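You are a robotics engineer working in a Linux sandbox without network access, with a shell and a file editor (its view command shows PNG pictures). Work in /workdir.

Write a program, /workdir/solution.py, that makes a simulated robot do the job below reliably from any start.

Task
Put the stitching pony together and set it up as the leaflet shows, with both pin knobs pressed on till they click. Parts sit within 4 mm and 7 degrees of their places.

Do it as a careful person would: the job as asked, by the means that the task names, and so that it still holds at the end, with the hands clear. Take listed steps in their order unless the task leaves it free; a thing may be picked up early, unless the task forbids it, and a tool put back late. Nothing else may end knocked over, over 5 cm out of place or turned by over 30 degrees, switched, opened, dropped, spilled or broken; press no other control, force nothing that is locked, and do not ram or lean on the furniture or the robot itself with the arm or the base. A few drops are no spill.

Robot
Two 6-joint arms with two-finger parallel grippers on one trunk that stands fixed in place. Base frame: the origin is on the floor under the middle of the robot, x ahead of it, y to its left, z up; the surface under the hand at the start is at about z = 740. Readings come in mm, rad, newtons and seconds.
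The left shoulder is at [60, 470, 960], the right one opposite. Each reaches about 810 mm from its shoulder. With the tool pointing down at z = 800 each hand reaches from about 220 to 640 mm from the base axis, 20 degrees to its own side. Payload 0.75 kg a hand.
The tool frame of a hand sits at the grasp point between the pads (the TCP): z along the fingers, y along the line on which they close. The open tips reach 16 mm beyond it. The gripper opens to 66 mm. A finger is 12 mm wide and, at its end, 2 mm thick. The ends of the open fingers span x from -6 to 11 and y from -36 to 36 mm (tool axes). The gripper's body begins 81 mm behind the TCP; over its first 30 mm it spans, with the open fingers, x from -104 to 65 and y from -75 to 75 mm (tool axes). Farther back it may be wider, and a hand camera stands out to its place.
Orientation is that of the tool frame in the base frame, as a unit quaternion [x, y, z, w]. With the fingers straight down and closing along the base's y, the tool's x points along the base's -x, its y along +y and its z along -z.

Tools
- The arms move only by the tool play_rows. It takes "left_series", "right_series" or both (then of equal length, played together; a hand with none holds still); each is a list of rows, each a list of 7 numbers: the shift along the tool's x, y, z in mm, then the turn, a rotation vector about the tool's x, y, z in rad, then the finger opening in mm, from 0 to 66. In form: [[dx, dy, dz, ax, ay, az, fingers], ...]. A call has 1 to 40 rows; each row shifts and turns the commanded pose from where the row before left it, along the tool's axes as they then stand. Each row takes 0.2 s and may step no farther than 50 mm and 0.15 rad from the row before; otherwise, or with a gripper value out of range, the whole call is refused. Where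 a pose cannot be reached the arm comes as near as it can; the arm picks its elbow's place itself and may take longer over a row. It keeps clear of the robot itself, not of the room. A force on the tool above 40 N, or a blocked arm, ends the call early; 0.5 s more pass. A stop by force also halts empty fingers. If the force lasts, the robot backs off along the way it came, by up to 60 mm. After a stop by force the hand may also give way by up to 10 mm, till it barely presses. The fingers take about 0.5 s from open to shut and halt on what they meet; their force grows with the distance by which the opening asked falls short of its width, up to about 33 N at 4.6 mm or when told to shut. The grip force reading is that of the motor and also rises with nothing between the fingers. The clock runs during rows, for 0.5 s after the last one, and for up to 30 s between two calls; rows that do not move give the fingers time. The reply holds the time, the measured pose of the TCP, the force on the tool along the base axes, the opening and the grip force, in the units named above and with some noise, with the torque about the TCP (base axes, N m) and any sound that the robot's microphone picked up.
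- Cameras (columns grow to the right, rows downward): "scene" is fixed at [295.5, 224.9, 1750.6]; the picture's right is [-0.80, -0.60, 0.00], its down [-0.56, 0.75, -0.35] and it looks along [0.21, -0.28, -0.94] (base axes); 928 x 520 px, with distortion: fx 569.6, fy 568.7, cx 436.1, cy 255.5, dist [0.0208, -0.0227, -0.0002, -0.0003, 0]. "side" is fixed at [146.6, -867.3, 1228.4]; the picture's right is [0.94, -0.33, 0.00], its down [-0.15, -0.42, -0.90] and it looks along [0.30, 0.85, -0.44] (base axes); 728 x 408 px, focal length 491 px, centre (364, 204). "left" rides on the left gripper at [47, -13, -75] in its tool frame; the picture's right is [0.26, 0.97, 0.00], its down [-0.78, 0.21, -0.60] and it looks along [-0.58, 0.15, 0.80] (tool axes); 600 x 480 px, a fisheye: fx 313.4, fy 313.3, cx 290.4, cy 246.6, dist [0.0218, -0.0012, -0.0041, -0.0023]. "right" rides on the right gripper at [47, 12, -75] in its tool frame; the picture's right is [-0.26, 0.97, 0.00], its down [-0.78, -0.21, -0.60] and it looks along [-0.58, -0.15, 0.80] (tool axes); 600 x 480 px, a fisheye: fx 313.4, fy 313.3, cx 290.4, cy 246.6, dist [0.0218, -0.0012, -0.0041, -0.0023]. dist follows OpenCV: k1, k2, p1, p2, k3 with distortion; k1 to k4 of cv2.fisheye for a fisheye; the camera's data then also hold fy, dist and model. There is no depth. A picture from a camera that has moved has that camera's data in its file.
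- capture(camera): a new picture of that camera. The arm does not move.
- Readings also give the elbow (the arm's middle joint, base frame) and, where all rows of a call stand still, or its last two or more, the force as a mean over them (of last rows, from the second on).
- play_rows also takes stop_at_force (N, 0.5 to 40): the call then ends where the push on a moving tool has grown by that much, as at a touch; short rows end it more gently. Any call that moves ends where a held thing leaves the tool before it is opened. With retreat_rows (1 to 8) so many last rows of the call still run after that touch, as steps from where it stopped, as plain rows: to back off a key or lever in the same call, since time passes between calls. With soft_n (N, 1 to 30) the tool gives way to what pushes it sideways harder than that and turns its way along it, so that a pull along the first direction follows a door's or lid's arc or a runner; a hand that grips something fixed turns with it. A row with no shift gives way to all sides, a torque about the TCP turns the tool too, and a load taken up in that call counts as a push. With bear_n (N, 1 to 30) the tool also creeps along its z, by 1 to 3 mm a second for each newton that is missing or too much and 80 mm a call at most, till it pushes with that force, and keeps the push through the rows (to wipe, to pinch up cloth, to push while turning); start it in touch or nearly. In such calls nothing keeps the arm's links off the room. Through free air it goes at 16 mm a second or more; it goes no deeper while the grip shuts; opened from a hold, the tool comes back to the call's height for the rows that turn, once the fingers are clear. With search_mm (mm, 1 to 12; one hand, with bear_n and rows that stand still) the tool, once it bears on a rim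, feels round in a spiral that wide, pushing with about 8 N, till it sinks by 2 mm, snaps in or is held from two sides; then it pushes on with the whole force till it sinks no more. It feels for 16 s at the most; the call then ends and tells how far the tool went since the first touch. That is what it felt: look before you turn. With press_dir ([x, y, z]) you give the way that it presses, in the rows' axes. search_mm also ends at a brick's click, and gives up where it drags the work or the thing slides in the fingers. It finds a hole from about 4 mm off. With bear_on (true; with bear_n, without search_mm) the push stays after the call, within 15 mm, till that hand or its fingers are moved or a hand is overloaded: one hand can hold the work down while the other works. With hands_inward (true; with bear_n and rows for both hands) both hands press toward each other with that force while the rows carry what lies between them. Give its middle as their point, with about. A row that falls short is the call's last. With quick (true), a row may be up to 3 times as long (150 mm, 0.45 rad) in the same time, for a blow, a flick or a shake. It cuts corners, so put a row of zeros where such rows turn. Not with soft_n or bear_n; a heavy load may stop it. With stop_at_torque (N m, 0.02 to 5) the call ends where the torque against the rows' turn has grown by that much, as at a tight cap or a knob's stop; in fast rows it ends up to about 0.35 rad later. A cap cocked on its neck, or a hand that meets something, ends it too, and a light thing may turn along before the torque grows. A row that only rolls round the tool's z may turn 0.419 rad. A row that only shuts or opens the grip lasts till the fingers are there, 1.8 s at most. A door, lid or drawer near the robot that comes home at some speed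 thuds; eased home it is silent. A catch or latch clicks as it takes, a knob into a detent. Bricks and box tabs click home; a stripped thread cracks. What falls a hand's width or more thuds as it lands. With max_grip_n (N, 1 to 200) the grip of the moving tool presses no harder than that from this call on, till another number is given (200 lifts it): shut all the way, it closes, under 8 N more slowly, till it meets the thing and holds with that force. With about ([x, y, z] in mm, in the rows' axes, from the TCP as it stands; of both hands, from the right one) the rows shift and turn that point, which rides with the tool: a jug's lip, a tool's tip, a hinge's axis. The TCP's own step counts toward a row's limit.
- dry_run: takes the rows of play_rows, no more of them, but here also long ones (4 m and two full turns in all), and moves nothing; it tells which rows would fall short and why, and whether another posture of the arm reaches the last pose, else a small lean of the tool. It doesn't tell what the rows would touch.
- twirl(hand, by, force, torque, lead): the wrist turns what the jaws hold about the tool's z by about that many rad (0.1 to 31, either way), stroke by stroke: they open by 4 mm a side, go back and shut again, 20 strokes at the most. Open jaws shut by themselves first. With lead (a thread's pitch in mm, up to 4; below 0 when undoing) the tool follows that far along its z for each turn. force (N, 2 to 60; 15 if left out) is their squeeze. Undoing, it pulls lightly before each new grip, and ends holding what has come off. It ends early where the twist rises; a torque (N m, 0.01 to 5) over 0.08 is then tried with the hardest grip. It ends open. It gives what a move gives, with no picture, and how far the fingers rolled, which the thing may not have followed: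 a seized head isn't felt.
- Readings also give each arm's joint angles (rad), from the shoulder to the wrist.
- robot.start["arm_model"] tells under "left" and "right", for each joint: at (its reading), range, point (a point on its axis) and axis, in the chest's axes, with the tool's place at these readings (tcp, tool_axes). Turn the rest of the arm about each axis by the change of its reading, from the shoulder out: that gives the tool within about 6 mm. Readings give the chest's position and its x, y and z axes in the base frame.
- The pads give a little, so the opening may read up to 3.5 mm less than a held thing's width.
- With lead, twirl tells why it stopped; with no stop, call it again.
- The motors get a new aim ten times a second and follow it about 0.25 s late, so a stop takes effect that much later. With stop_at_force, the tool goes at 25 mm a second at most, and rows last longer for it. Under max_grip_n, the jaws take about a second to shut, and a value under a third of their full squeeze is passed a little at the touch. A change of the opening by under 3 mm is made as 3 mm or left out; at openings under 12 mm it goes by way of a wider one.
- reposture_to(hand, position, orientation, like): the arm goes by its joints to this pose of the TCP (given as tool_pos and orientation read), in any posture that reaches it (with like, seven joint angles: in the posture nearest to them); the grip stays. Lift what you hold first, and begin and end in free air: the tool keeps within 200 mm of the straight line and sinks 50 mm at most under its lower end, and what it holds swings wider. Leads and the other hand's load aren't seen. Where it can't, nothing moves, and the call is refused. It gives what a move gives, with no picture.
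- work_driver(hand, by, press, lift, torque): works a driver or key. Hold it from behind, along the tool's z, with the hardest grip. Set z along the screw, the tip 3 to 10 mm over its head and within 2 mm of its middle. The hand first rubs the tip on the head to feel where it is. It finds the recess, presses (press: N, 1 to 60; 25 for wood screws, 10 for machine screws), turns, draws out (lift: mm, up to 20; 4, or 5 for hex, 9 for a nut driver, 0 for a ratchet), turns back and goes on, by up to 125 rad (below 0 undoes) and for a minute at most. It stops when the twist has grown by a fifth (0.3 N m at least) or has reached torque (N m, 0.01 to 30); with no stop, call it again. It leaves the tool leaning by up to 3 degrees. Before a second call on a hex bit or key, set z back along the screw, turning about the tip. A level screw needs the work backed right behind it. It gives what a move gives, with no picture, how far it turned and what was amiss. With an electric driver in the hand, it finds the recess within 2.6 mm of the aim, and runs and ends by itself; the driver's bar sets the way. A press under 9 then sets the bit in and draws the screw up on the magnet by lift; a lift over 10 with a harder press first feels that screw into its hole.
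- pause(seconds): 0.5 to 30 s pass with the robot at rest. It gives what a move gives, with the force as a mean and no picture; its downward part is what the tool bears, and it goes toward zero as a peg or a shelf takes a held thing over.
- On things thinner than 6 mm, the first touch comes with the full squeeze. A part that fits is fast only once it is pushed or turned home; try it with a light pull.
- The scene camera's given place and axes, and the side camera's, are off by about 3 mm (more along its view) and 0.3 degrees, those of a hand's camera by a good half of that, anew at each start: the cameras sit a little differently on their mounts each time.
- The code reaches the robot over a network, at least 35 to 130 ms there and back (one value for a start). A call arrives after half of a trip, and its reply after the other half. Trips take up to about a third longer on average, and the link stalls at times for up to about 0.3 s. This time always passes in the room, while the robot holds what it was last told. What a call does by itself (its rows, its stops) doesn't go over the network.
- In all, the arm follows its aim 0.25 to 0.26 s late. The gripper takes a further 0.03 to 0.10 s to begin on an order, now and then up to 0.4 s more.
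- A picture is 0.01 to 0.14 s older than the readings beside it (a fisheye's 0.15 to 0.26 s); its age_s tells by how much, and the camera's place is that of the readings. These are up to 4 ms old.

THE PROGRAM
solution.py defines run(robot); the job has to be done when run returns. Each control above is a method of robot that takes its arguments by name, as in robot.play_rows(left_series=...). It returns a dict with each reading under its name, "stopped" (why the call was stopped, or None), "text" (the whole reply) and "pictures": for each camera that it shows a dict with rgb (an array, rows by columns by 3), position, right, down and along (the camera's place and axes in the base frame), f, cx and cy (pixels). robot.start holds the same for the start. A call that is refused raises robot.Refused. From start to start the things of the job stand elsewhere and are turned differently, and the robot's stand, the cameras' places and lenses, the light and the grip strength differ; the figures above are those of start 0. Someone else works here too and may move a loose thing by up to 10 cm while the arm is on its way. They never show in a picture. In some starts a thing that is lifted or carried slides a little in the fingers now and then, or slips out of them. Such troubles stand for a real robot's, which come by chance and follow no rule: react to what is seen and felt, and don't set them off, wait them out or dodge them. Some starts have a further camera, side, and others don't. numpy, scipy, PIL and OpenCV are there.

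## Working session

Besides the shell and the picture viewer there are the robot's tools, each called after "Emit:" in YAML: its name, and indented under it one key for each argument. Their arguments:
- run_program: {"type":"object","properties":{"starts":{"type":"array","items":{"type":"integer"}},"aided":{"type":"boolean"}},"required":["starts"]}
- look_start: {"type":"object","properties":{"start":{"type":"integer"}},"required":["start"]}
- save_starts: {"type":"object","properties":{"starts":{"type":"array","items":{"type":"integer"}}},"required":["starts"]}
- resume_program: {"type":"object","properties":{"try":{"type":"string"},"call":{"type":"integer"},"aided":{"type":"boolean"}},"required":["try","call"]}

Start 0 reads:
t: 0.0
left_tool_pos: [349.9, 35.5, 957.3]
left_orientation: [0.003, 1.0, 0.007, -0.004]
left_contact_force: [-1.0, 0.3, 0.4]
left_wrist_torque: [0.04, 0.0, -0.02]
left_gripper_width: 65.9
left_grasp_force: 0.0
left_joint angles: [0.983, 0.635, 0.0, 0.967, 0.0, 1.557, 0.977]
left_elbow: [185.2, 282.0, 1166.1]
right_tool_pos: [346.9, -232.8, 1066.3]
right_orientation: [-0.002, 1.0, -0.004, -0.005]
right_contact_force: [0.1, -0.1, -0.3]
right_wrist_torque: [-0.02, -0.02, 0.0]
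right_gripper_width: 65.9
right_grasp_force: 0.0
right_joint angles: [0.691, 0.051, 0.0, 1.487, 0.0, 1.616, 0.688]
right_elbow: [118.0, -422.0, 1257.1]
chest position: [-0.1, -0.1, 959.7]
chest axes: [[1.0, 0.0004, 0.0], [-0.0004, 1.0, 0.0], [0.0, 0.0, 1.0]]
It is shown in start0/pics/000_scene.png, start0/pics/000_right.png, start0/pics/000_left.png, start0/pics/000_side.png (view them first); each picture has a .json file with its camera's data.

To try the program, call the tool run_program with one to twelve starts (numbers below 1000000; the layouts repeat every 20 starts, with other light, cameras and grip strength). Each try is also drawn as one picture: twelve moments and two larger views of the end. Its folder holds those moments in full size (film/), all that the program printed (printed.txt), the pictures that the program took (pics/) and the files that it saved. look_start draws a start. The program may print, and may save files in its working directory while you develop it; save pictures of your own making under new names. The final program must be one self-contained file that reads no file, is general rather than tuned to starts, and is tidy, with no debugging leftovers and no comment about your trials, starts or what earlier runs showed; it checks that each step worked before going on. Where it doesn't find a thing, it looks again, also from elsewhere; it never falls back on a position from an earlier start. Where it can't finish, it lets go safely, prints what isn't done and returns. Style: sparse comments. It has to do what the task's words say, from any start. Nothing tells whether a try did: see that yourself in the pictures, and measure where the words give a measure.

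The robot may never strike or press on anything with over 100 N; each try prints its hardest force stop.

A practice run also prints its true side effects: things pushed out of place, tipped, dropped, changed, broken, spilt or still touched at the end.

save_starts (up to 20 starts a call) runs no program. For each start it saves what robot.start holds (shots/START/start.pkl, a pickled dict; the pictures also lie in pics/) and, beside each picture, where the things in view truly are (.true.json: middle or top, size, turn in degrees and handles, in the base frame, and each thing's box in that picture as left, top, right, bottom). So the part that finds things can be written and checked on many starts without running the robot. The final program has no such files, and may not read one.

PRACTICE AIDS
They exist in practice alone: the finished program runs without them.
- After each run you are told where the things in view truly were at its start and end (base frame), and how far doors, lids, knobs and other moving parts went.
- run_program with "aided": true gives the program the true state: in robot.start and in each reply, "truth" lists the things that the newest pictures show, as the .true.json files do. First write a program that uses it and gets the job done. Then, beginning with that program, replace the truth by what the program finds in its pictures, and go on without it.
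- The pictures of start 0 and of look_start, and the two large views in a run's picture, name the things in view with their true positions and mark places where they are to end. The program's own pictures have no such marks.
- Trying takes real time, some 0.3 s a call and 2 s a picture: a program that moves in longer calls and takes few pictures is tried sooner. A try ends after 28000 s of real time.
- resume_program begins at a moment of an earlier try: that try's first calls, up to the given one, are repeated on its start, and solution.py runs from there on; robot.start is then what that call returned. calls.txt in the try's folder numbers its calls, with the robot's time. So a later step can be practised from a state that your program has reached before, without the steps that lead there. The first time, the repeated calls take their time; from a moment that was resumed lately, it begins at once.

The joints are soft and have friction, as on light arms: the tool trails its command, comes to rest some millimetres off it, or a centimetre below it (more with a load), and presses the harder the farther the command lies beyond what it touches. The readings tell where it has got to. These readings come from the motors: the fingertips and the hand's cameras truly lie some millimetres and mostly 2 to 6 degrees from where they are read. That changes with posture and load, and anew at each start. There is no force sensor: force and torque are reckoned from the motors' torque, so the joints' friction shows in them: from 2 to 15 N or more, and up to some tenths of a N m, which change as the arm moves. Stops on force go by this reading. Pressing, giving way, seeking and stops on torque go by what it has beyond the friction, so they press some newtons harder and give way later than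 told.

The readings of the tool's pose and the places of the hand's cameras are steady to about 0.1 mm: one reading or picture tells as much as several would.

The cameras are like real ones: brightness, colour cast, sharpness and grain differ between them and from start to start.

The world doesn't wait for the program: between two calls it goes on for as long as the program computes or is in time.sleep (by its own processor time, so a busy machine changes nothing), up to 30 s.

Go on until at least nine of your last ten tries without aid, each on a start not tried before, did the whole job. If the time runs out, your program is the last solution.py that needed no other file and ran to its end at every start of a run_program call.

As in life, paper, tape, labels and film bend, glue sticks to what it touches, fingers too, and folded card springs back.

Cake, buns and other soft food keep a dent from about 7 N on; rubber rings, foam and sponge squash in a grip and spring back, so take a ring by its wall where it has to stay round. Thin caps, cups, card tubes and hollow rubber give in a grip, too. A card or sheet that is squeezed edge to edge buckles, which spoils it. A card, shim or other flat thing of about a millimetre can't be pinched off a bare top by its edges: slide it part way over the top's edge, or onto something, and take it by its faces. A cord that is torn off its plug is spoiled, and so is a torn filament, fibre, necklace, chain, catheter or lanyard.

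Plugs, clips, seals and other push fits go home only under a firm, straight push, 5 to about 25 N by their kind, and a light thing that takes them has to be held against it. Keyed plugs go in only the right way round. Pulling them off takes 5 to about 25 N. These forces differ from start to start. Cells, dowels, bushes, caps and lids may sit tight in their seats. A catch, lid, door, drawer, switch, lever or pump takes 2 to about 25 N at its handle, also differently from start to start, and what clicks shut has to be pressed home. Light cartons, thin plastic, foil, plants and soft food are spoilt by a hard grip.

```bash
cd /workdir; ls -laR . | head -50; for f in start0/pics/*.json; do echo $f; cat $f; echo; done; nproc; free -g; python3 -c "import cv2, numpy, scipy; print(cv2.__version__, numpy.__version__, scipy.__version__)"
```

```text
.:
total 16
drwxr-xr-x  4 agent agent 4096 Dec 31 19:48 .
drwxr-xr-x 22 root  root  4096 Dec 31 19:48 ..
drwxr-xr-x  2 agent agent 4096 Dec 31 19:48 pics
drwxr-xr-x  3 agent agent 4096 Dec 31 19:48 start0

./pics:
total 8
drwxr-xr-x 2 agent agent 4096 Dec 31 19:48 .
drwxr-xr-x 4 agent agent 4096 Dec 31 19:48 ..

./start0:
total 12
drwxr-xr-x 3 agent agent 4096 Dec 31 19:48 .
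drwxr-xr-x 4 agent agent 4096 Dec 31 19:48 ..
drwxr-xr-x 2 agent agent 4096 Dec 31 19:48 pics

./start0/pics:
total 1968
drwxr-xr-x 2 agent agent   4096 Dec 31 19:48 .
drwxr-xr-x 3 agent agent   4096 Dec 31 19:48 ..
-rw-r--r-- 1 agent agent    269 Jan  1  1970 000_left.json
-rw-r--r-- 1 agent agent 429671 Jan  1  1970 000_left.png
-rw-r--r-- 1 agent agent    276 Jan  1  1970 000_right.json
-rw-r--r-- 1 agent agent 404986 Jan  1  1970 000_right.png
-rw-r--r-- 1 agent agent    276 Jan  1  1970 000_scene.json
-rw-r--r-- 1 agent agent 670499 Jan  1  1970 000_scene.png
-rw-r--r-- 1 agent agent    193 Jan  1  1970 000_side.json
-rw-r--r-- 1 agent agent 479441 Jan  1  1970 000_side.png
start0/pics/000_left.json
{"position": [303.2, 22.3, 1033.1], "right": [-0.252, 0.9676, 0.016], "down": [0.7814, 0.1937, 0.5933], "along": [0.571, 0.162, -0.8048], "f": 313.4, "cx": 290.4, "cy": 246.6, "fy": 313.3, "dist": [0.0218, -0.0012, -0.0041, -0.0023], "model": "fisheye", "age_s": 0.196}
start0/pics/000_right.json
{"position": [301.8, -219.6, 1142.3], "right": [0.2524, 0.9676, -0.011], "down": [0.7818, -0.1973, 0.5916], "along": [0.5702, -0.1579, -0.8061], "f": 313.4, "cx": 290.4, "cy": 246.6, "fy": 313.3, "dist": [0.0218, -0.0012, -0.0041, -0.0023], "model": "fisheye", "age_s": 0.178}
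start0/pics/000_scene.json
{"position": [295.5, 224.9, 1750.6], "right": [-0.7987, -0.6017, 0.0], "down": [-0.5643, 0.7492, -0.3468], "along": [0.2087, -0.277, -0.9379], "f": 569.6, "cx": 436.1, "cy": 255.5, "fy": 568.7, "dist": [0.0208, -0.0227, -0.0002, -0.0003, 0], "model": "radial", "age_s": 0.068}
start0/pics/000_side.json
{"position": [146.6, -867.3, 1228.4], "right": [0.9425, -0.3343, 0.0], "down": [-0.1474, -0.4157, -0.8975], "along": [0.3, 0.8458, -0.441], "f": 490.6, "cx": 364.0, "cy": 204.0, "age_s": 0.128}
2
               total        used        free      shared  buff/cache   available
Mem:               3           0           3           0           0           3
Swap:              0           0           0
4.12.0 2.3.5 1.16.1
```

View /workdir/start0/pics/000_scene.png

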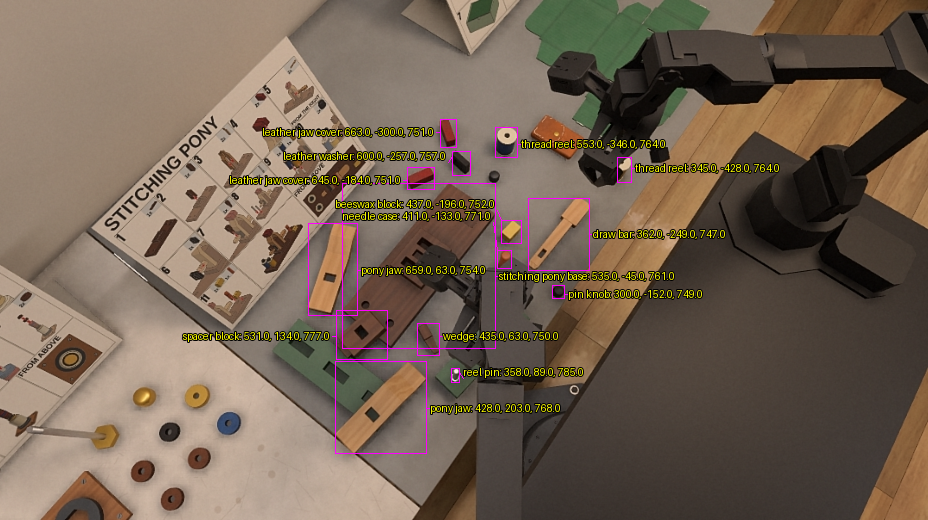

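View /workdir/start0/pics/000_right.png

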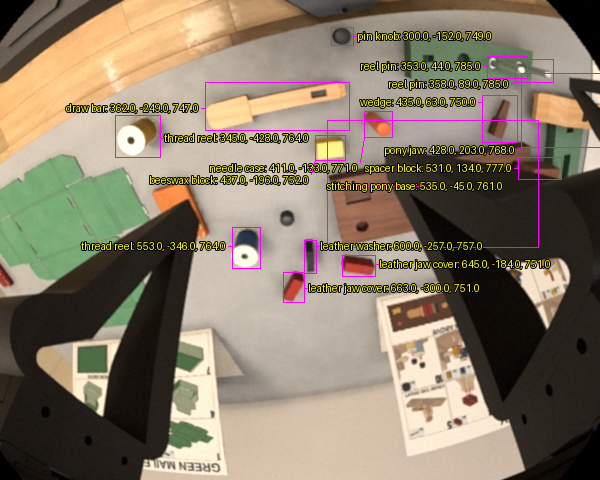

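View /workdir/start0/pics/000_left.png

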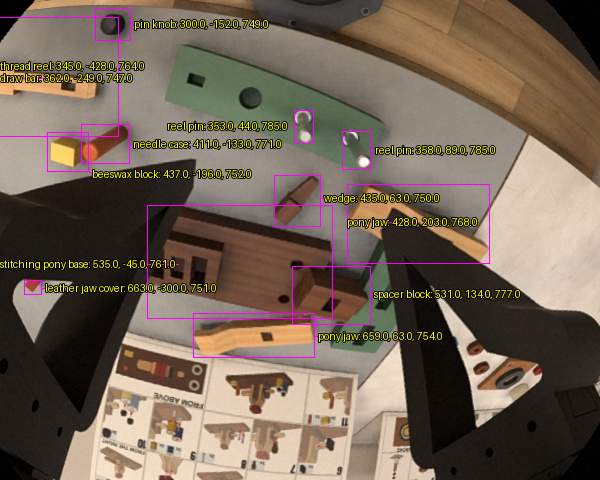

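View /workdir/start0/pics/000_side.png

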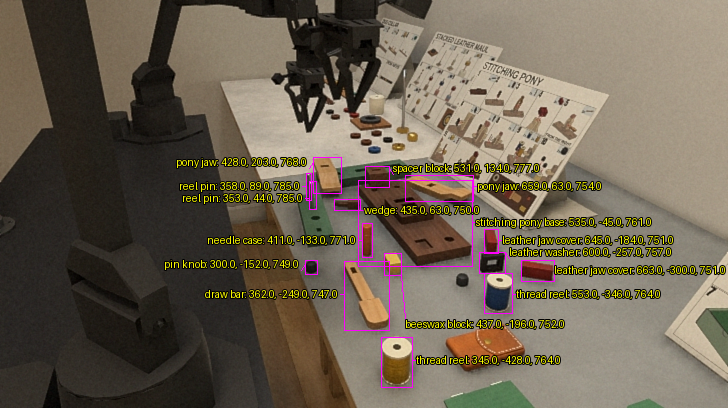

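Emit:
save_starts:
  starts: [0,1,2,3,4,5,6,7,8,9,10,11,12,13,14,15,16,17,18,19]

```text
shots/0: start.pkl, pics/000_scene.true.json, pics/000_right.true.json, pics/000_left.true.json, pics/000_side.true.json
shots/1: start.pkl, pics/000_scene.true.json, pics/000_right.true.json, pics/000_left.true.json, pics/000_side.true.json
shots/2: start.pkl, pics/000_scene.true.json, pics/000_right.true.json, pics/000_left.true.json, pics/000_side.true.json
shots/3: start.pkl, pics/000_scene.true.json, pics/000_right.true.json, pics/000_left.true.json, pics/000_side.true.json
shots/4: start.pkl, pics/000_scene.true.json, pics/000_right.true.json, pics/000_left.true.json, pics/000_side.true.json
shots/5: start.pkl, pics/000_scene.true.json, pics/000_right.true.json, pics/000_left.true.json, pics/000_side.true.json
shots/6: start.pkl, pics/000_scene.true.json, pics/000_right.true.json, pics/000_left.true.json, pics/000_side.true.json
shots/7: start.pkl, pics/000_scene.true.json, pics/000_right.true.json, pics/000_left.true.json, pics/000_side.true.json
shots/8: start.pkl, pics/000_scene.true.json, pics/000_right.true.json, pics/000_left.true.json, pics/000_side.true.json
shots/9: start.pkl, pics/000_scene.true.json, pics/000_right.true.json, pics/000_left.true.json, pics/000_side.true.json
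shots/10: start.pkl, pics/000_scene.true.json, pics/000_right.true.json, pics/000_left.true.json, pics/000_side.true.json
shots/11: start.pkl, pics/000_scene.true.json, pics/000_right.true.json, pics/000_left.true.json, pics/000_side.true.json
shots/12: start.pkl, pics/000_scene.true.json, pics/000_right.true.json, pics/000_left.true.json, pics/000_side.true.json
shots/13: start.pkl, pics/000_scene.true.json, pics/000_right.true.json, pics/000_left.true.json, pics/000_side.true.json
shots/14: start.pkl, pics/000_scene.true.json, pics/000_right.true.json, pics/000_left.true.json, pics/000_side.true.json
shots/15: start.pkl, pics/000_scene.true.json, pics/000_right.true.json, pics/000_left.true.json, pics/000_side.true.json
shots/16: start.pkl, pics/000_scene.true.json, pics/000_right.true.json, pics/000_left.true.json, pics/000_side.true.json
shots/17: start.pkl, pics/000_scene.true.json, pics/000_right.true.json, pics/000_left.true.json, pics/000_side.true.json
shots/18: start.pkl, pics/000_scene.true.json, pics/000_right.true.json, pics/000_left.true.json, pics/000_side.true.json
shots/19: start.pkl, pics/000_scene.true.json, pics/000_right.true.json, pics/000_left.true.json, pics/000_side.true.json
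```

```bash
cd /workdir; ls -la shots/0 shots/0/pics; for c in scene right left side; do echo; echo $c; cat shots/0/pics/000_$c.true.json; done; python3 -c "
import pickle
d=pickle.load(open('shots/0/start.pkl','rb'))
for k,v in d.items():
    if k=='pictures':
        for c,p in v.items(): print(c,{a:(b if a!='rgb' else b.shape) for a,b in p.items()})
    else: print(k,':',v)
"
```

```text
shots/0:
total 3992
drwxr-xr-x  3 agent agent    4096 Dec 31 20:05 .
drwxr-xr-x 22 agent agent    4096 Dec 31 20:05 ..
drwxr-xr-x  2 agent agent    4096 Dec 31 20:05 pics
-rw-r--r--  1 agent agent 4072171 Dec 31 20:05 start.pkl

shots/0/pics:
total 1976
drwxr-xr-x 2 agent agent   4096 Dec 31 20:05 .
drwxr-xr-x 3 agent agent   4096 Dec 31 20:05 ..
-rw-r--r-- 1 agent agent    269 Jan  1  1970 000_left.json
-rw-r--r-- 1 agent agent 424944 Jan  1  1970 000_left.png
-rw-r--r-- 1 agent agent   2660 Jan  1  1970 000_left.true.json
-rw-r--r-- 1 agent agent    276 Jan  1  1970 000_right.json
-rw-r--r-- 1 agent agent 394334 Jan  1  1970 000_right.png
-rw-r--r-- 1 agent agent   2721 Jan  1  1970 000_right.true.json
-rw-r--r-- 1 agent agent    276 Jan  1  1970 000_scene.json
-rw-r--r-- 1 agent agent 676868 Jan  1  1970 000_scene.png
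-rw-r--r-- 1 agent agent   2730 Jan  1  1970 000_scene.true.json
-rw-r--r-- 1 agent agent    193 Jan  1  1970 000_side.json
-rw-r--r-- 1 agent agent 477673 Jan  1  1970 000_side.png
-rw-r--r-- 1 agent agent   2759 Jan  1  1970 000_side.true.json

scene
{"time_s": 0.0, "things": [{"name": "stitching pony base", "centre": [535.0, -45.0, 761.0], "size": [320.0, 110.0, 42.0], "yaw": -90.0, "tilt": 0, "foot_top_z": [740.0, 782.0], "box": [342, 183, 495, 348]}, {"name": "spacer block", "centre": [531.0, 134.0, 777.0], "size": [31.0, 44.0, 82.0], "yaw": -90.0, "tilt": 82, "foot_top_z": [755.0, 799.0], "box": [336, 310, 387, 359]}, {"name": "pony jaw", "centre": [659.0, 63.0, 754.0], "size": [28.0, 44.0, 168.0], "yaw": 113.0, "tilt": 90, "foot_top_z": [740.0, 768.0], "box": [308, 223, 357, 315]}, {"name": "leather jaw cover", "centre": [645.0, -184.0, 751.0], "size": [18.0, 51.0, 23.0], "yaw": -26.0, "tilt": 0, "foot_top_z": [740.0, 763.0], "box": [407, 167, 434, 189]}, {"name": "pony jaw", "centre": [428.0, 203.0, 768.0], "size": [28.0, 44.0, 168.0], "yaw": 91.0, "tilt": 87, "foot_top_z": [750.0, 785.0], "box": [335, 361, 426, 453]}, {"name": "leather jaw cover", "centre": [663.0, -300.0, 751.0], "size": [18.0, 51.0, 23.0], "yaw": -126.0, "tilt": 0, "foot_top_z": [740.0, 763.0], "box": [440, 119, 456, 147]}, {"name": "draw bar", "centre": [362.0, -249.0, 747.0], "size": [175.0, 34.0, 14.0], "yaw": -92.0, "tilt": 0, "foot_top_z": [740.0, 754.0], "box": [528, 198, 589, 270]}, {"name": "leather washer", "centre": [600.0, -257.0, 757.0], "size": [12.0, 40.0, 34.0], "yaw": -99.0, "tilt": 0, "foot_top_z": [740.0, 774.0], "box": [452, 151, 470, 175]}, {"name": "wedge", "centre": [435.0, 63.0, 750.0], "size": [17.0, 20.0, 56.0], "yaw": 66.0, "tilt": 90, "foot_top_z": [740.0, 760.0], "box":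 [417, 323, 439, 355]}, {"name": "reel pin", "centre": [358.0, 89.0, 785.0], "size": [14.0, 14.0, 77.0], "yaw": -97.0, "tilt": 0, "foot_top_z": [747.0, 824.0], "box": [451, 368, 459, 382]}, {"name": "thread reel", "centre": [345.0, -428.0, 764.0], "size": [38.0, 38.0, 49.0], "yaw": 180.0, "tilt": 0, "foot_top_z": [740.0, 789.0], "box": [617, 157, 631, 182]}, {"name": "reel pin", "centre": [353.0, 44.0, 785.0], "size": [14.0, 14.0, 77.0], "yaw": -97.0, "tilt": 0, "foot_top_z": [747.0, 824.0]}, {"name": "thread reel", "centre": [553.0, -346.0, 764.0], "size": [38.0, 38.0, 49.0], "yaw": 63.0, "tilt": 0, "foot_top_z": [740.0, 789.0], "box": [495, 127, 517, 157]}, {"name": "needle case", "centre": [411.0, -133.0, 771.0], "size": [18.0, 18.0, 62.0], "yaw": 128.0, "tilt": 0, "foot_top_z": [740.0, 802.0], "box": [497, 250, 511, 268]}, {"name": "beeswax block", "centre": [437.0, -196.0, 752.0], "size": [34.0, 22.0, 24.0], "yaw": 84.0, "tilt": 0, "foot_top_z": [740.0, 764.0], "box": [501, 220, 521, 243]}, {"name": "pin knob", "centre": [300.0, -152.0, 749.0], "size": [21.0, 21.0, 18.0], "yaw": -7.0, "tilt": 0, "foot_top_z": [740.0, 758.0], "box": [552, 285, 564, 298]}]}
right
{"time_s": 0.0, "things": [{"name": "stitching pony base", "centre": [535.0, -45.0, 761.0], "size": [320.0, 110.0, 42.0], "yaw": -90.0, "tilt": 0, "foot_top_z": [740.0, 782.0], "box": [327, 120, 538, 247]}, {"name": "spacer block", "centre": [531.0, 134.0, 777.0], "size": [31.0, 44.0, 82.0], "yaw": -90.0, "tilt": 82, "foot_top_z": [755.0, 799.0], "box": [518, 157, 561, 179]}, {"name": "pony jaw", "centre": [659.0, 63.0, 754.0], "size": [28.0, 44.0, 168.0], "yaw": 113.0, "tilt": 90, "foot_top_z": [740.0, 768.0]}, {"name": "leather jaw cover", "centre": [645.0, -184.0, 751.0], "size": [18.0, 51.0, 23.0], "yaw":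 -26.0, "tilt": 0, "foot_top_z": [740.0, 763.0], "box": [342, 255, 375, 276]}, {"name": "pony jaw", "centre": [428.0, 203.0, 768.0], "size": [28.0, 44.0, 168.0], "yaw": 91.0, "tilt": 87, "foot_top_z": [750.0, 785.0], "box": [521, 73, 615, 147]}, {"name": "leather jaw cover", "centre": [663.0, -300.0, 751.0], "size": [18.0, 51.0, 23.0], "yaw": -126.0, "tilt": 0, "foot_top_z": [740.0, 763.0], "box": [283, 272, 304, 302]}, {"name": "draw bar", "centre": [362.0, -249.0, 747.0], "size": [175.0, 34.0, 14.0], "yaw": -92.0, "tilt": 0, "foot_top_z": [740.0, 754.0], "box": [205, 82, 349, 130]}, {"name": "leather washer", "centre": [600.0, -257.0, 757.0], "size": [12.0, 40.0, 34.0], "yaw": -99.0, "tilt": 0, "foot_top_z": [740.0, 774.0], "box": [304, 240, 316, 273]}, {"name": "wedge", "centre": [435.0, 63.0, 750.0], "size": [17.0, 20.0, 56.0], "yaw": 66.0, "tilt": 90, "foot_top_z": [740.0, 760.0], "box": [482, 95, 517, 142]}, {"name": "reel pin", "centre": [358.0, 89.0, 785.0], "size": [14.0, 14.0, 77.0], "yaw": -97.0, "tilt": 0, "foot_top_z": [747.0, 824.0], "box": [515, 59, 553, 82]}, {"name": "thread reel", "centre": [345.0, -428.0, 764.0], "size": [38.0, 38.0, 49.0], "yaw": 180.0, "tilt": 0, "foot_top_z": [740.0, 789.0], "box": [115, 115, 160, 157]}, {"name": "reel pin", "centre": [353.0, 44.0, 785.0], "size": [14.0, 14.0, 77.0], "yaw": -97.0, "tilt": 0, "foot_top_z": [747.0, 824.0], "box": [487, 56, 527, 78]}, {"name": "thread reel", "centre": [553.0, -346.0, 764.0], "size": [38.0, 38.0, 49.0], "yaw": 63.0, "tilt": 0, "foot_top_z": [740.0, 789.0], "box": [232, 227, 260, 268]}, {"name": "needle case", "centre": [411.0, -133.0, 771.0], "size": [18.0, 18.0, 62.0], "yaw": 128.0, "tilt": 0, "foot_top_z": [740.0, 802.0], "box": [364, 111, 392, 137]}, {"name": "beeswax block", "centre":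 [437.0, -196.0, 752.0], "size": [34.0, 22.0, 24.0], "yaw": 84.0, "tilt": 0, "foot_top_z": [740.0, 764.0], "box": [315, 135, 345, 160]}, {"name": "pin knob", "centre": [300.0, -152.0, 749.0], "size": [21.0, 21.0, 18.0], "yaw": -7.0, "tilt": 0, "foot_top_z": [740.0, 758.0], "box": [331, 27, 353, 45]}]}
left
{"time_s": 0.0, "things": [{"name": "stitching pony base", "centre": [535.0, -45.0, 761.0], "size": [320.0, 110.0, 42.0], "yaw": -90.0, "tilt": 0, "foot_top_z": [740.0, 782.0], "box": [147, 205, 332, 318]}, {"name": "spacer block", "centre": [531.0, 134.0, 777.0], "size": [31.0, 44.0, 82.0], "yaw": -90.0, "tilt": 82, "foot_top_z": [755.0, 799.0], "box": [292, 266, 370, 324]}, {"name": "pony jaw", "centre": [659.0, 63.0, 754.0], "size": [28.0, 44.0, 168.0], "yaw": 113.0, "tilt": 90, "foot_top_z": [740.0, 768.0], "box": [193, 313, 314, 357]}, {"name": "leather jaw cover", "centre": [645.0, -184.0, 751.0], "size": [18.0, 51.0, 23.0], "yaw": -26.0, "tilt": 0, "foot_top_z": [740.0, 763.0]}, {"name": "pony jaw", "centre": [428.0, 203.0, 768.0], "size": [28.0, 44.0, 168.0], "yaw": 91.0, "tilt": 87, "foot_top_z": [750.0, 785.0], "box": [347, 184, 489, 263]}, {"name": "leather jaw cover", "centre": [663.0, -300.0, 751.0], "size": [18.0, 51.0, 23.0], "yaw": -126.0, "tilt": 0, "foot_top_z": [740.0, 763.0], "box": [24, 280, 41, 294]}, {"name": "draw bar", "centre": [362.0, -249.0, 747.0], "size": [175.0, 34.0, 14.0], "yaw": -92.0, "tilt": 0, "foot_top_z": [740.0, 754.0], "box": [-30, 17, 118, 136]}, {"name": "leather washer", "centre": [600.0, -257.0, 757.0], "size": [12.0, 40.0, 34.0], "yaw": -99.0, "tilt": 0, "foot_top_z": [740.0, 774.0]}, {"name": "wedge", "centre": [435.0, 63.0, 750.0], "size": [17.0, 20.0, 56.0], "yaw": 66.0, "tilt": 90, "foot_top_z": [740.0, 760.0], "box": [274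, 175, 320, 226]}, {"name": "reel pin", "centre": [358.0, 89.0, 785.0], "size": [14.0, 14.0, 77.0], "yaw": -97.0, "tilt": 0, "foot_top_z": [747.0, 824.0], "box": [342, 131, 371, 169]}, {"name": "thread reel", "centre": [345.0, -428.0, 764.0], "size": [38.0, 38.0, 49.0], "yaw": 180.0, "tilt": 0, "foot_top_z": [740.0, 789.0], "box": [-43, 59, -30, 85]}, {"name": "reel pin", "centre": [353.0, 44.0, 785.0], "size": [14.0, 14.0, 77.0], "yaw": -97.0, "tilt": 0, "foot_top_z": [747.0, 824.0], "box": [294, 110, 313, 143]}, {"name": "thread reel", "centre": [553.0, -346.0, 764.0], "size": [38.0, 38.0, 49.0], "yaw": 63.0, "tilt": 0, "foot_top_z": [740.0, 789.0]}, {"name": "needle case", "centre": [411.0, -133.0, 771.0], "size": [18.0, 18.0, 62.0], "yaw": 128.0, "tilt": 0, "foot_top_z": [740.0, 802.0], "box": [81, 124, 129, 163]}, {"name": "beeswax block", "centre": [437.0, -196.0, 752.0], "size": [34.0, 22.0, 24.0], "yaw": 84.0, "tilt": 0, "foot_top_z": [740.0, 764.0], "box": [47, 132, 88, 171]}, {"name": "pin knob", "centre": [300.0, -152.0, 749.0], "size": [21.0, 21.0, 18.0], "yaw": -7.0, "tilt": 0, "foot_top_z": [740.0, 758.0], "box": [95, 8, 130, 40]}]}
side
{"time_s": 0.0, "things": [{"name": "stitching pony base", "centre": [535.0, -45.0, 761.0], "size": [320.0, 110.0, 42.0], "yaw": -90.0, "tilt": 0, "foot_top_z": [740.0, 782.0], "box": [358, 180, 472, 266]}, {"name": "spacer block", "centre": [531.0, 134.0, 777.0], "size": [31.0, 44.0, 82.0], "yaw": -90.0, "tilt": 82, "foot_top_z": [755.0, 799.0], "box": [365, 166, 389, 187]}, {"name": "pony jaw", "centre": [659.0, 63.0, 754.0], "size": [28.0, 44.0, 168.0], "yaw": 113.0, "tilt": 90, "foot_top_z": [740.0, 768.0], "box": [405, 175, 473, 201]}, {"name": "leather jaw cover", "centre": [645.0, -184.0, 751.0], "size": [18.0, 51.0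, 23.0], "yaw": -26.0, "tilt": 0, "foot_top_z": [740.0, 763.0], "box": [484, 229, 498, 253]}, {"name": "pony jaw", "centre": [428.0, 203.0, 768.0], "size": [28.0, 44.0, 168.0], "yaw": 91.0, "tilt": 87, "foot_top_z": [750.0, 785.0], "box": [313, 157, 341, 193]}, {"name": "leather jaw cover", "centre": [663.0, -300.0, 751.0], "size": [18.0, 51.0, 23.0], "yaw": -126.0, "tilt": 0, "foot_top_z": [740.0, 763.0], "box": [521, 260, 554, 281]}, {"name": "draw bar", "centre": [362.0, -249.0, 747.0], "size": [175.0, 34.0, 14.0], "yaw": -92.0, "tilt": 0, "foot_top_z": [740.0, 754.0], "box": [344, 261, 389, 330]}, {"name": "leather washer", "centre": [600.0, -257.0, 757.0], "size": [12.0, 40.0, 34.0], "yaw": -99.0, "tilt": 0, "foot_top_z": [740.0, 774.0], "box": [479, 252, 505, 273]}, {"name": "wedge", "centre": [435.0, 63.0, 750.0], "size": [17.0, 20.0, 56.0], "yaw": 66.0, "tilt": 90, "foot_top_z": [740.0, 760.0], "box": [334, 199, 360, 210]}, {"name": "reel pin", "centre": [358.0, 89.0, 785.0], "size": [14.0, 14.0, 77.0], "yaw": -97.0, "tilt": 0, "foot_top_z": [747.0, 824.0], "box": [306, 173, 311, 200]}, {"name": "thread reel", "centre": [345.0, -428.0, 764.0], "size": [38.0, 38.0, 49.0], "yaw": 180.0, "tilt": 0, "foot_top_z": [740.0, 789.0], "box": [381, 337, 412, 387]}, {"name": "reel pin", "centre": [353.0, 44.0, 785.0], "size": [14.0, 14.0, 77.0], "yaw": -97.0, "tilt": 0, "foot_top_z": [747.0, 824.0], "box": [309, 181, 316, 209]}, {"name": "thread reel", "centre": [553.0, -346.0, 764.0], "size": [38.0, 38.0, 49.0], "yaw": 63.0, "tilt": 0, "foot_top_z": [740.0, 789.0], "box": [484, 273, 512, 313]}, {"name": "needle case", "centre": [411.0, -133.0, 771.0], "size": [18.0, 18.0, 62.0], "yaw": 128.0, "tilt": 0, "foot_top_z": [740.0, 802.0], "box": [362, 223, 372, 257]}, {"name": "beeswax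 block", "centre": [437.0, -196.0, 752.0], "size": [34.0, 22.0, 24.0], "yaw": 84.0, "tilt": 0, "foot_top_z": [740.0, 764.0], "box": [384, 253, 401, 275]}, {"name": "pin knob", "centre": [300.0, -152.0, 749.0], "size": [21.0, 21.0, 18.0], "yaw": -7.0, "tilt": 0, "foot_top_z": [740.0, 758.0], "box": [305, 260, 317, 274]}]}stopped : None
text : t: 0.0
left_tool_pos: [349.9, 35.5, 957.3]
left_orientation: [0.003, 1.0, 0.007, -0.004]
left_contact_force: [-1.0, 0.3, 0.4]
left_wrist_torque: [0.04, 0.0, -0.02]
left_gripper_width: 65.9
left_grasp_force: 0.0
left_joint angles: [0.983, 0.635, 0.0, 0.967, 0.0, 1.557, 0.977]
left_elbow: [185.2, 282.0, 1166.1]
right_tool_pos: [346.9, -232.8, 1066.3]
right_orientation: [-0.002, 1.0, -0.004, -0.005]
right_contact_force: [0.1, -0.1, -0.3]
right_wrist_torque: [-0.02, -0.02, 0.0]
right_gripper_width: 65.9
right_grasp_force: 0.0
right_joint angles: [0.691, 0.051, 0.0, 1.487, 0.0, 1.616, 0.688]
right_elbow: [118.0, -422.0, 1257.1]
chest position: [-0.1, -0.1, 959.7]
chest axes: [[1.0, 0.0004, 0.0], [-0.0004, 1.0, 0.0], [0.0, 0.0, 1.0]]
t : 0.0
left_tool_pos : [349.9, 35.5, 957.3]
left_orientation : [0.003, 1.0, 0.007, -0.004]
left_contact_force : [-1.0, 0.3, 0.4]
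left_wrist_torque : [0.04, 0.0, -0.02]
left_gripper_width : 65.9
left_grasp_force : 0.0
left_joint angles : [0.983, 0.635, 0.0, 0.967, 0.0, 1.557, 0.977]
left_elbow : [185.2, 282.0, 1166.1]
right_tool_pos : [346.9, -232.8, 1066.3]
right_orientation : [-0.002, 1.0, -0.004, -0.005]
right_contact_force : [0.1, -0.1, -0.3]
right_wrist_torque : [-0.02, -0.02, 0.0]
right_gripper_width : 65.9
right_grasp_force : 0.0
right_joint angles : [0.691, 0.051, 0.0, 1.487, 0.0, 1.616, 0.688]
right_elbow : [118.0, -422.0, 1257.1]
chest position : [-0.1, -0.1, 959.7]
chest axes : [[1.0, 0.0004, 0.0], [-0.0004, 1.0, 0.0], [0.0, 0.0, 1.0]]
scene {'position': array([ 295.5,  224.9, 1750.6]), 'right': array([-0.7987, -0.6017,  0.    ]), 'down': array([-0.5643,  0.7492, -0.3468]), 'along': array([ 0.2087, -0.277 , -0.9379]), 'f': 569.6, 'cx': 436.1, 'cy': 255.5, 'fy': 568.7, 'dist': array([ 0.0208, -0.0227, -0.0002, -0.0003,  0.    ]), 'model': 'radial', 'age_s': 0.068, 'rgb': (520, 928, 3)}
right {'position': array([ 301.8, -219.6, 1142.3]), 'right': array([ 0.2524,  0.9676, -0.011 ]), 'down': array([ 0.7818, -0.1973,  0.5916]), 'along': array([ 0.5702, -0.1579, -0.8061]), 'f': 313.4, 'cx': 290.4, 'cy': 246.6, 'fy': 313.3, 'dist': array([ 0.0218, -0.0012, -0.0041, -0.0023]), 'model': 'fisheye', 'age_s': 0.178, 'rgb': (480, 600, 3)}
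left {'position': array([ 303.2,   22.3, 1033.1]), 'right': array([-0.252 ,  0.9676,  0.016 ]), 'down': array([0.7814, 0.1937, 0.5933]), 'along': array([ 0.571 ,  0.162 , -0.8048]), 'f': 313.4, 'cx': 290.4, 'cy': 246.6, 'fy': 313.3, 'dist': array([ 0.0218, -0.0012, -0.0041, -0.0023]), 'model': 'fisheye', 'age_s': 0.196, 'rgb': (480, 600, 3)}
side {'position': array([ 146.6, -867.3, 1228.4]), 'right': array([ 0.9425, -0.3343,  0.    ]), 'down': array([-0.1474, -0.4157, -0.8975]), 'along': array([ 0.3   ,  0.8458, -0.441 ]), 'f': 490.6, 'cx': 364.0, 'cy': 204.0, 'age_s': 0.128, 'rgb': (408, 728, 3)}
arm_model : {'left': {'at': [0.98297, 0.6353, 0.0, 0.96639, 0.00017, 1.55753, 0.97686], 'range': [[-3.05433, 3.05433], [-1.81514, 1.22173], [0.0, 0.0], [0.03491, 3.10669], [-3.05433, 3.05433], [-1.8326, 2.19911], [-3.05433, 3.05433]], 'point': [[60.0, 470.0, -48.0], [60.0, 470.0, 0.0], [60.0, 470.0, 0.0], [185.3, 282.0, 206.1], [296.2, 115.6, 199.9], [351.6, 32.4, 196.8], [350.6, 34.0, 92.1]], 'axis': [[0.0, 0.0, -1.0], [0.8321, 0.5546, 0.0], [0.0, 0.0, 0.0], [0.8321, 0.5546, 0.0], [-0.5543, 0.8317, 0.031], [0.8321, 0.5546, -0.0002], [0.01, -0.0147, 0.9998]], 'slides': [False, False, False, False, False, False, False], 'tcp': [349.7, 35.4, -2.9], 'tool_axes': [[-0.9999, 0.0051, 0.0092], [0.0053, 0.9999, 0.0146], [-0.0092, 0.0147, -0.9999]]}, 'right': {'at': [0.6908, 0.05131, 0.0, 1.48737, 0.00017, 1.6167, 0.68749], 'range': [[-3.05433, 3.05433], [-1.81514, 1.22173], [0.0, 0.0], [0.03491, 3.10669], [-3.05433, 3.05433], [-1.8326, 2.19911], [-3.05433, 3.05433]], 'point': [[60.0, -470.0, -48.1], [60.0, -470.0, 0.0], [60.0, -470.0, 0.0], [117.7, -422.3, 296.5], [271.8, -294.9, 302.9], [348.8, -231.2, 306.1], [347.7, -232.2, 201.4]], 'axis': [[0.0, 0.0, 1.0], [-0.6371, 0.7707, 0.0],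 [0.0, 0.0, 0.0], [-0.6371, 0.7707, 0.0], [0.7704, 0.6368, 0.032], [-0.6371, 0.7707, 0.0001], [-0.0108, -0.0088, -0.9999]], 'slides': [False, False, False, False, False, False, False], 'tcp': [346.7, -233.0, 106.4], 'tool_axes': [[-0.9999, -0.0025, 0.01], [-0.0026, 1.0, -0.0087], [-0.01, -0.0088, -0.9999]]}}
```

Emit:
look_start:
  start: 0

```text
t: 0.0
left_tool_pos: [349.9, 35.5, 957.3]
left_orientation: [0.003, 1.0, 0.007, -0.004]
left_contact_force: [-1.0, 0.3, 0.4]
left_wrist_torque: [0.04, 0.0, -0.02]
left_gripper_width: 65.9
left_grasp_force: 0.0
left_joint angles: [0.983, 0.635, 0.0, 0.967, 0.0, 1.557, 0.977]
left_elbow: [185.2, 282.0, 1166.1]
right_tool_pos: [346.9, -232.8, 1066.3]
right_orientation: [-0.002, 1.0, -0.004, -0.005]
right_contact_force: [0.1, -0.1, -0.3]
right_wrist_torque: [-0.02, -0.02, 0.0]
right_gripper_width: 65.9
right_grasp_force: 0.0
right_joint angles: [0.691, 0.051, 0.0, 1.487, 0.0, 1.616, 0.688]
right_elbow: [118.0, -422.0, 1257.1]
chest position: [-0.1, -0.1, 959.7]
chest axes: [[1.0, 0.0004, 0.0], [-0.0004, 1.0, 0.0], [0.0, 0.0, 1.0]]
pictures: runs/002_start0/pics/000_scene.png, runs/002_start0/pics/000_right.png, runs/002_start0/pics/000_left.png, runs/002_start0/pics/000_side.png
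```

```bash
cd /workdir; cat > /tmp/crop.py <<'E'
import sys,cv2
f=sys.argv[1]; x0,y0,x1,y1=map(int,sys.argv[2:6]); s=float(sys.argv[6]); o=sys.argv[7]
im=cv2.imread(f)[y0:y1,x0:x1]
cv2.imwrite(o,cv2.resize(im,None,fx=s,fy=s,interpolation=cv2.INTER_CUBIC))
E
mkdir -p v; python3 /tmp/crop.py shots/0/pics/000_scene.png 80 20 420 340 3.5 v/a.png;  python3 /tmp/crop.py shots/0/pics/000_scene.png 260 100 660 480 3 v/b.png; python3 /tmp/crop.py shots/0/pics/000_side.png 280 40 640 400 3.2 v/c.png
```

```text
(no output)
```

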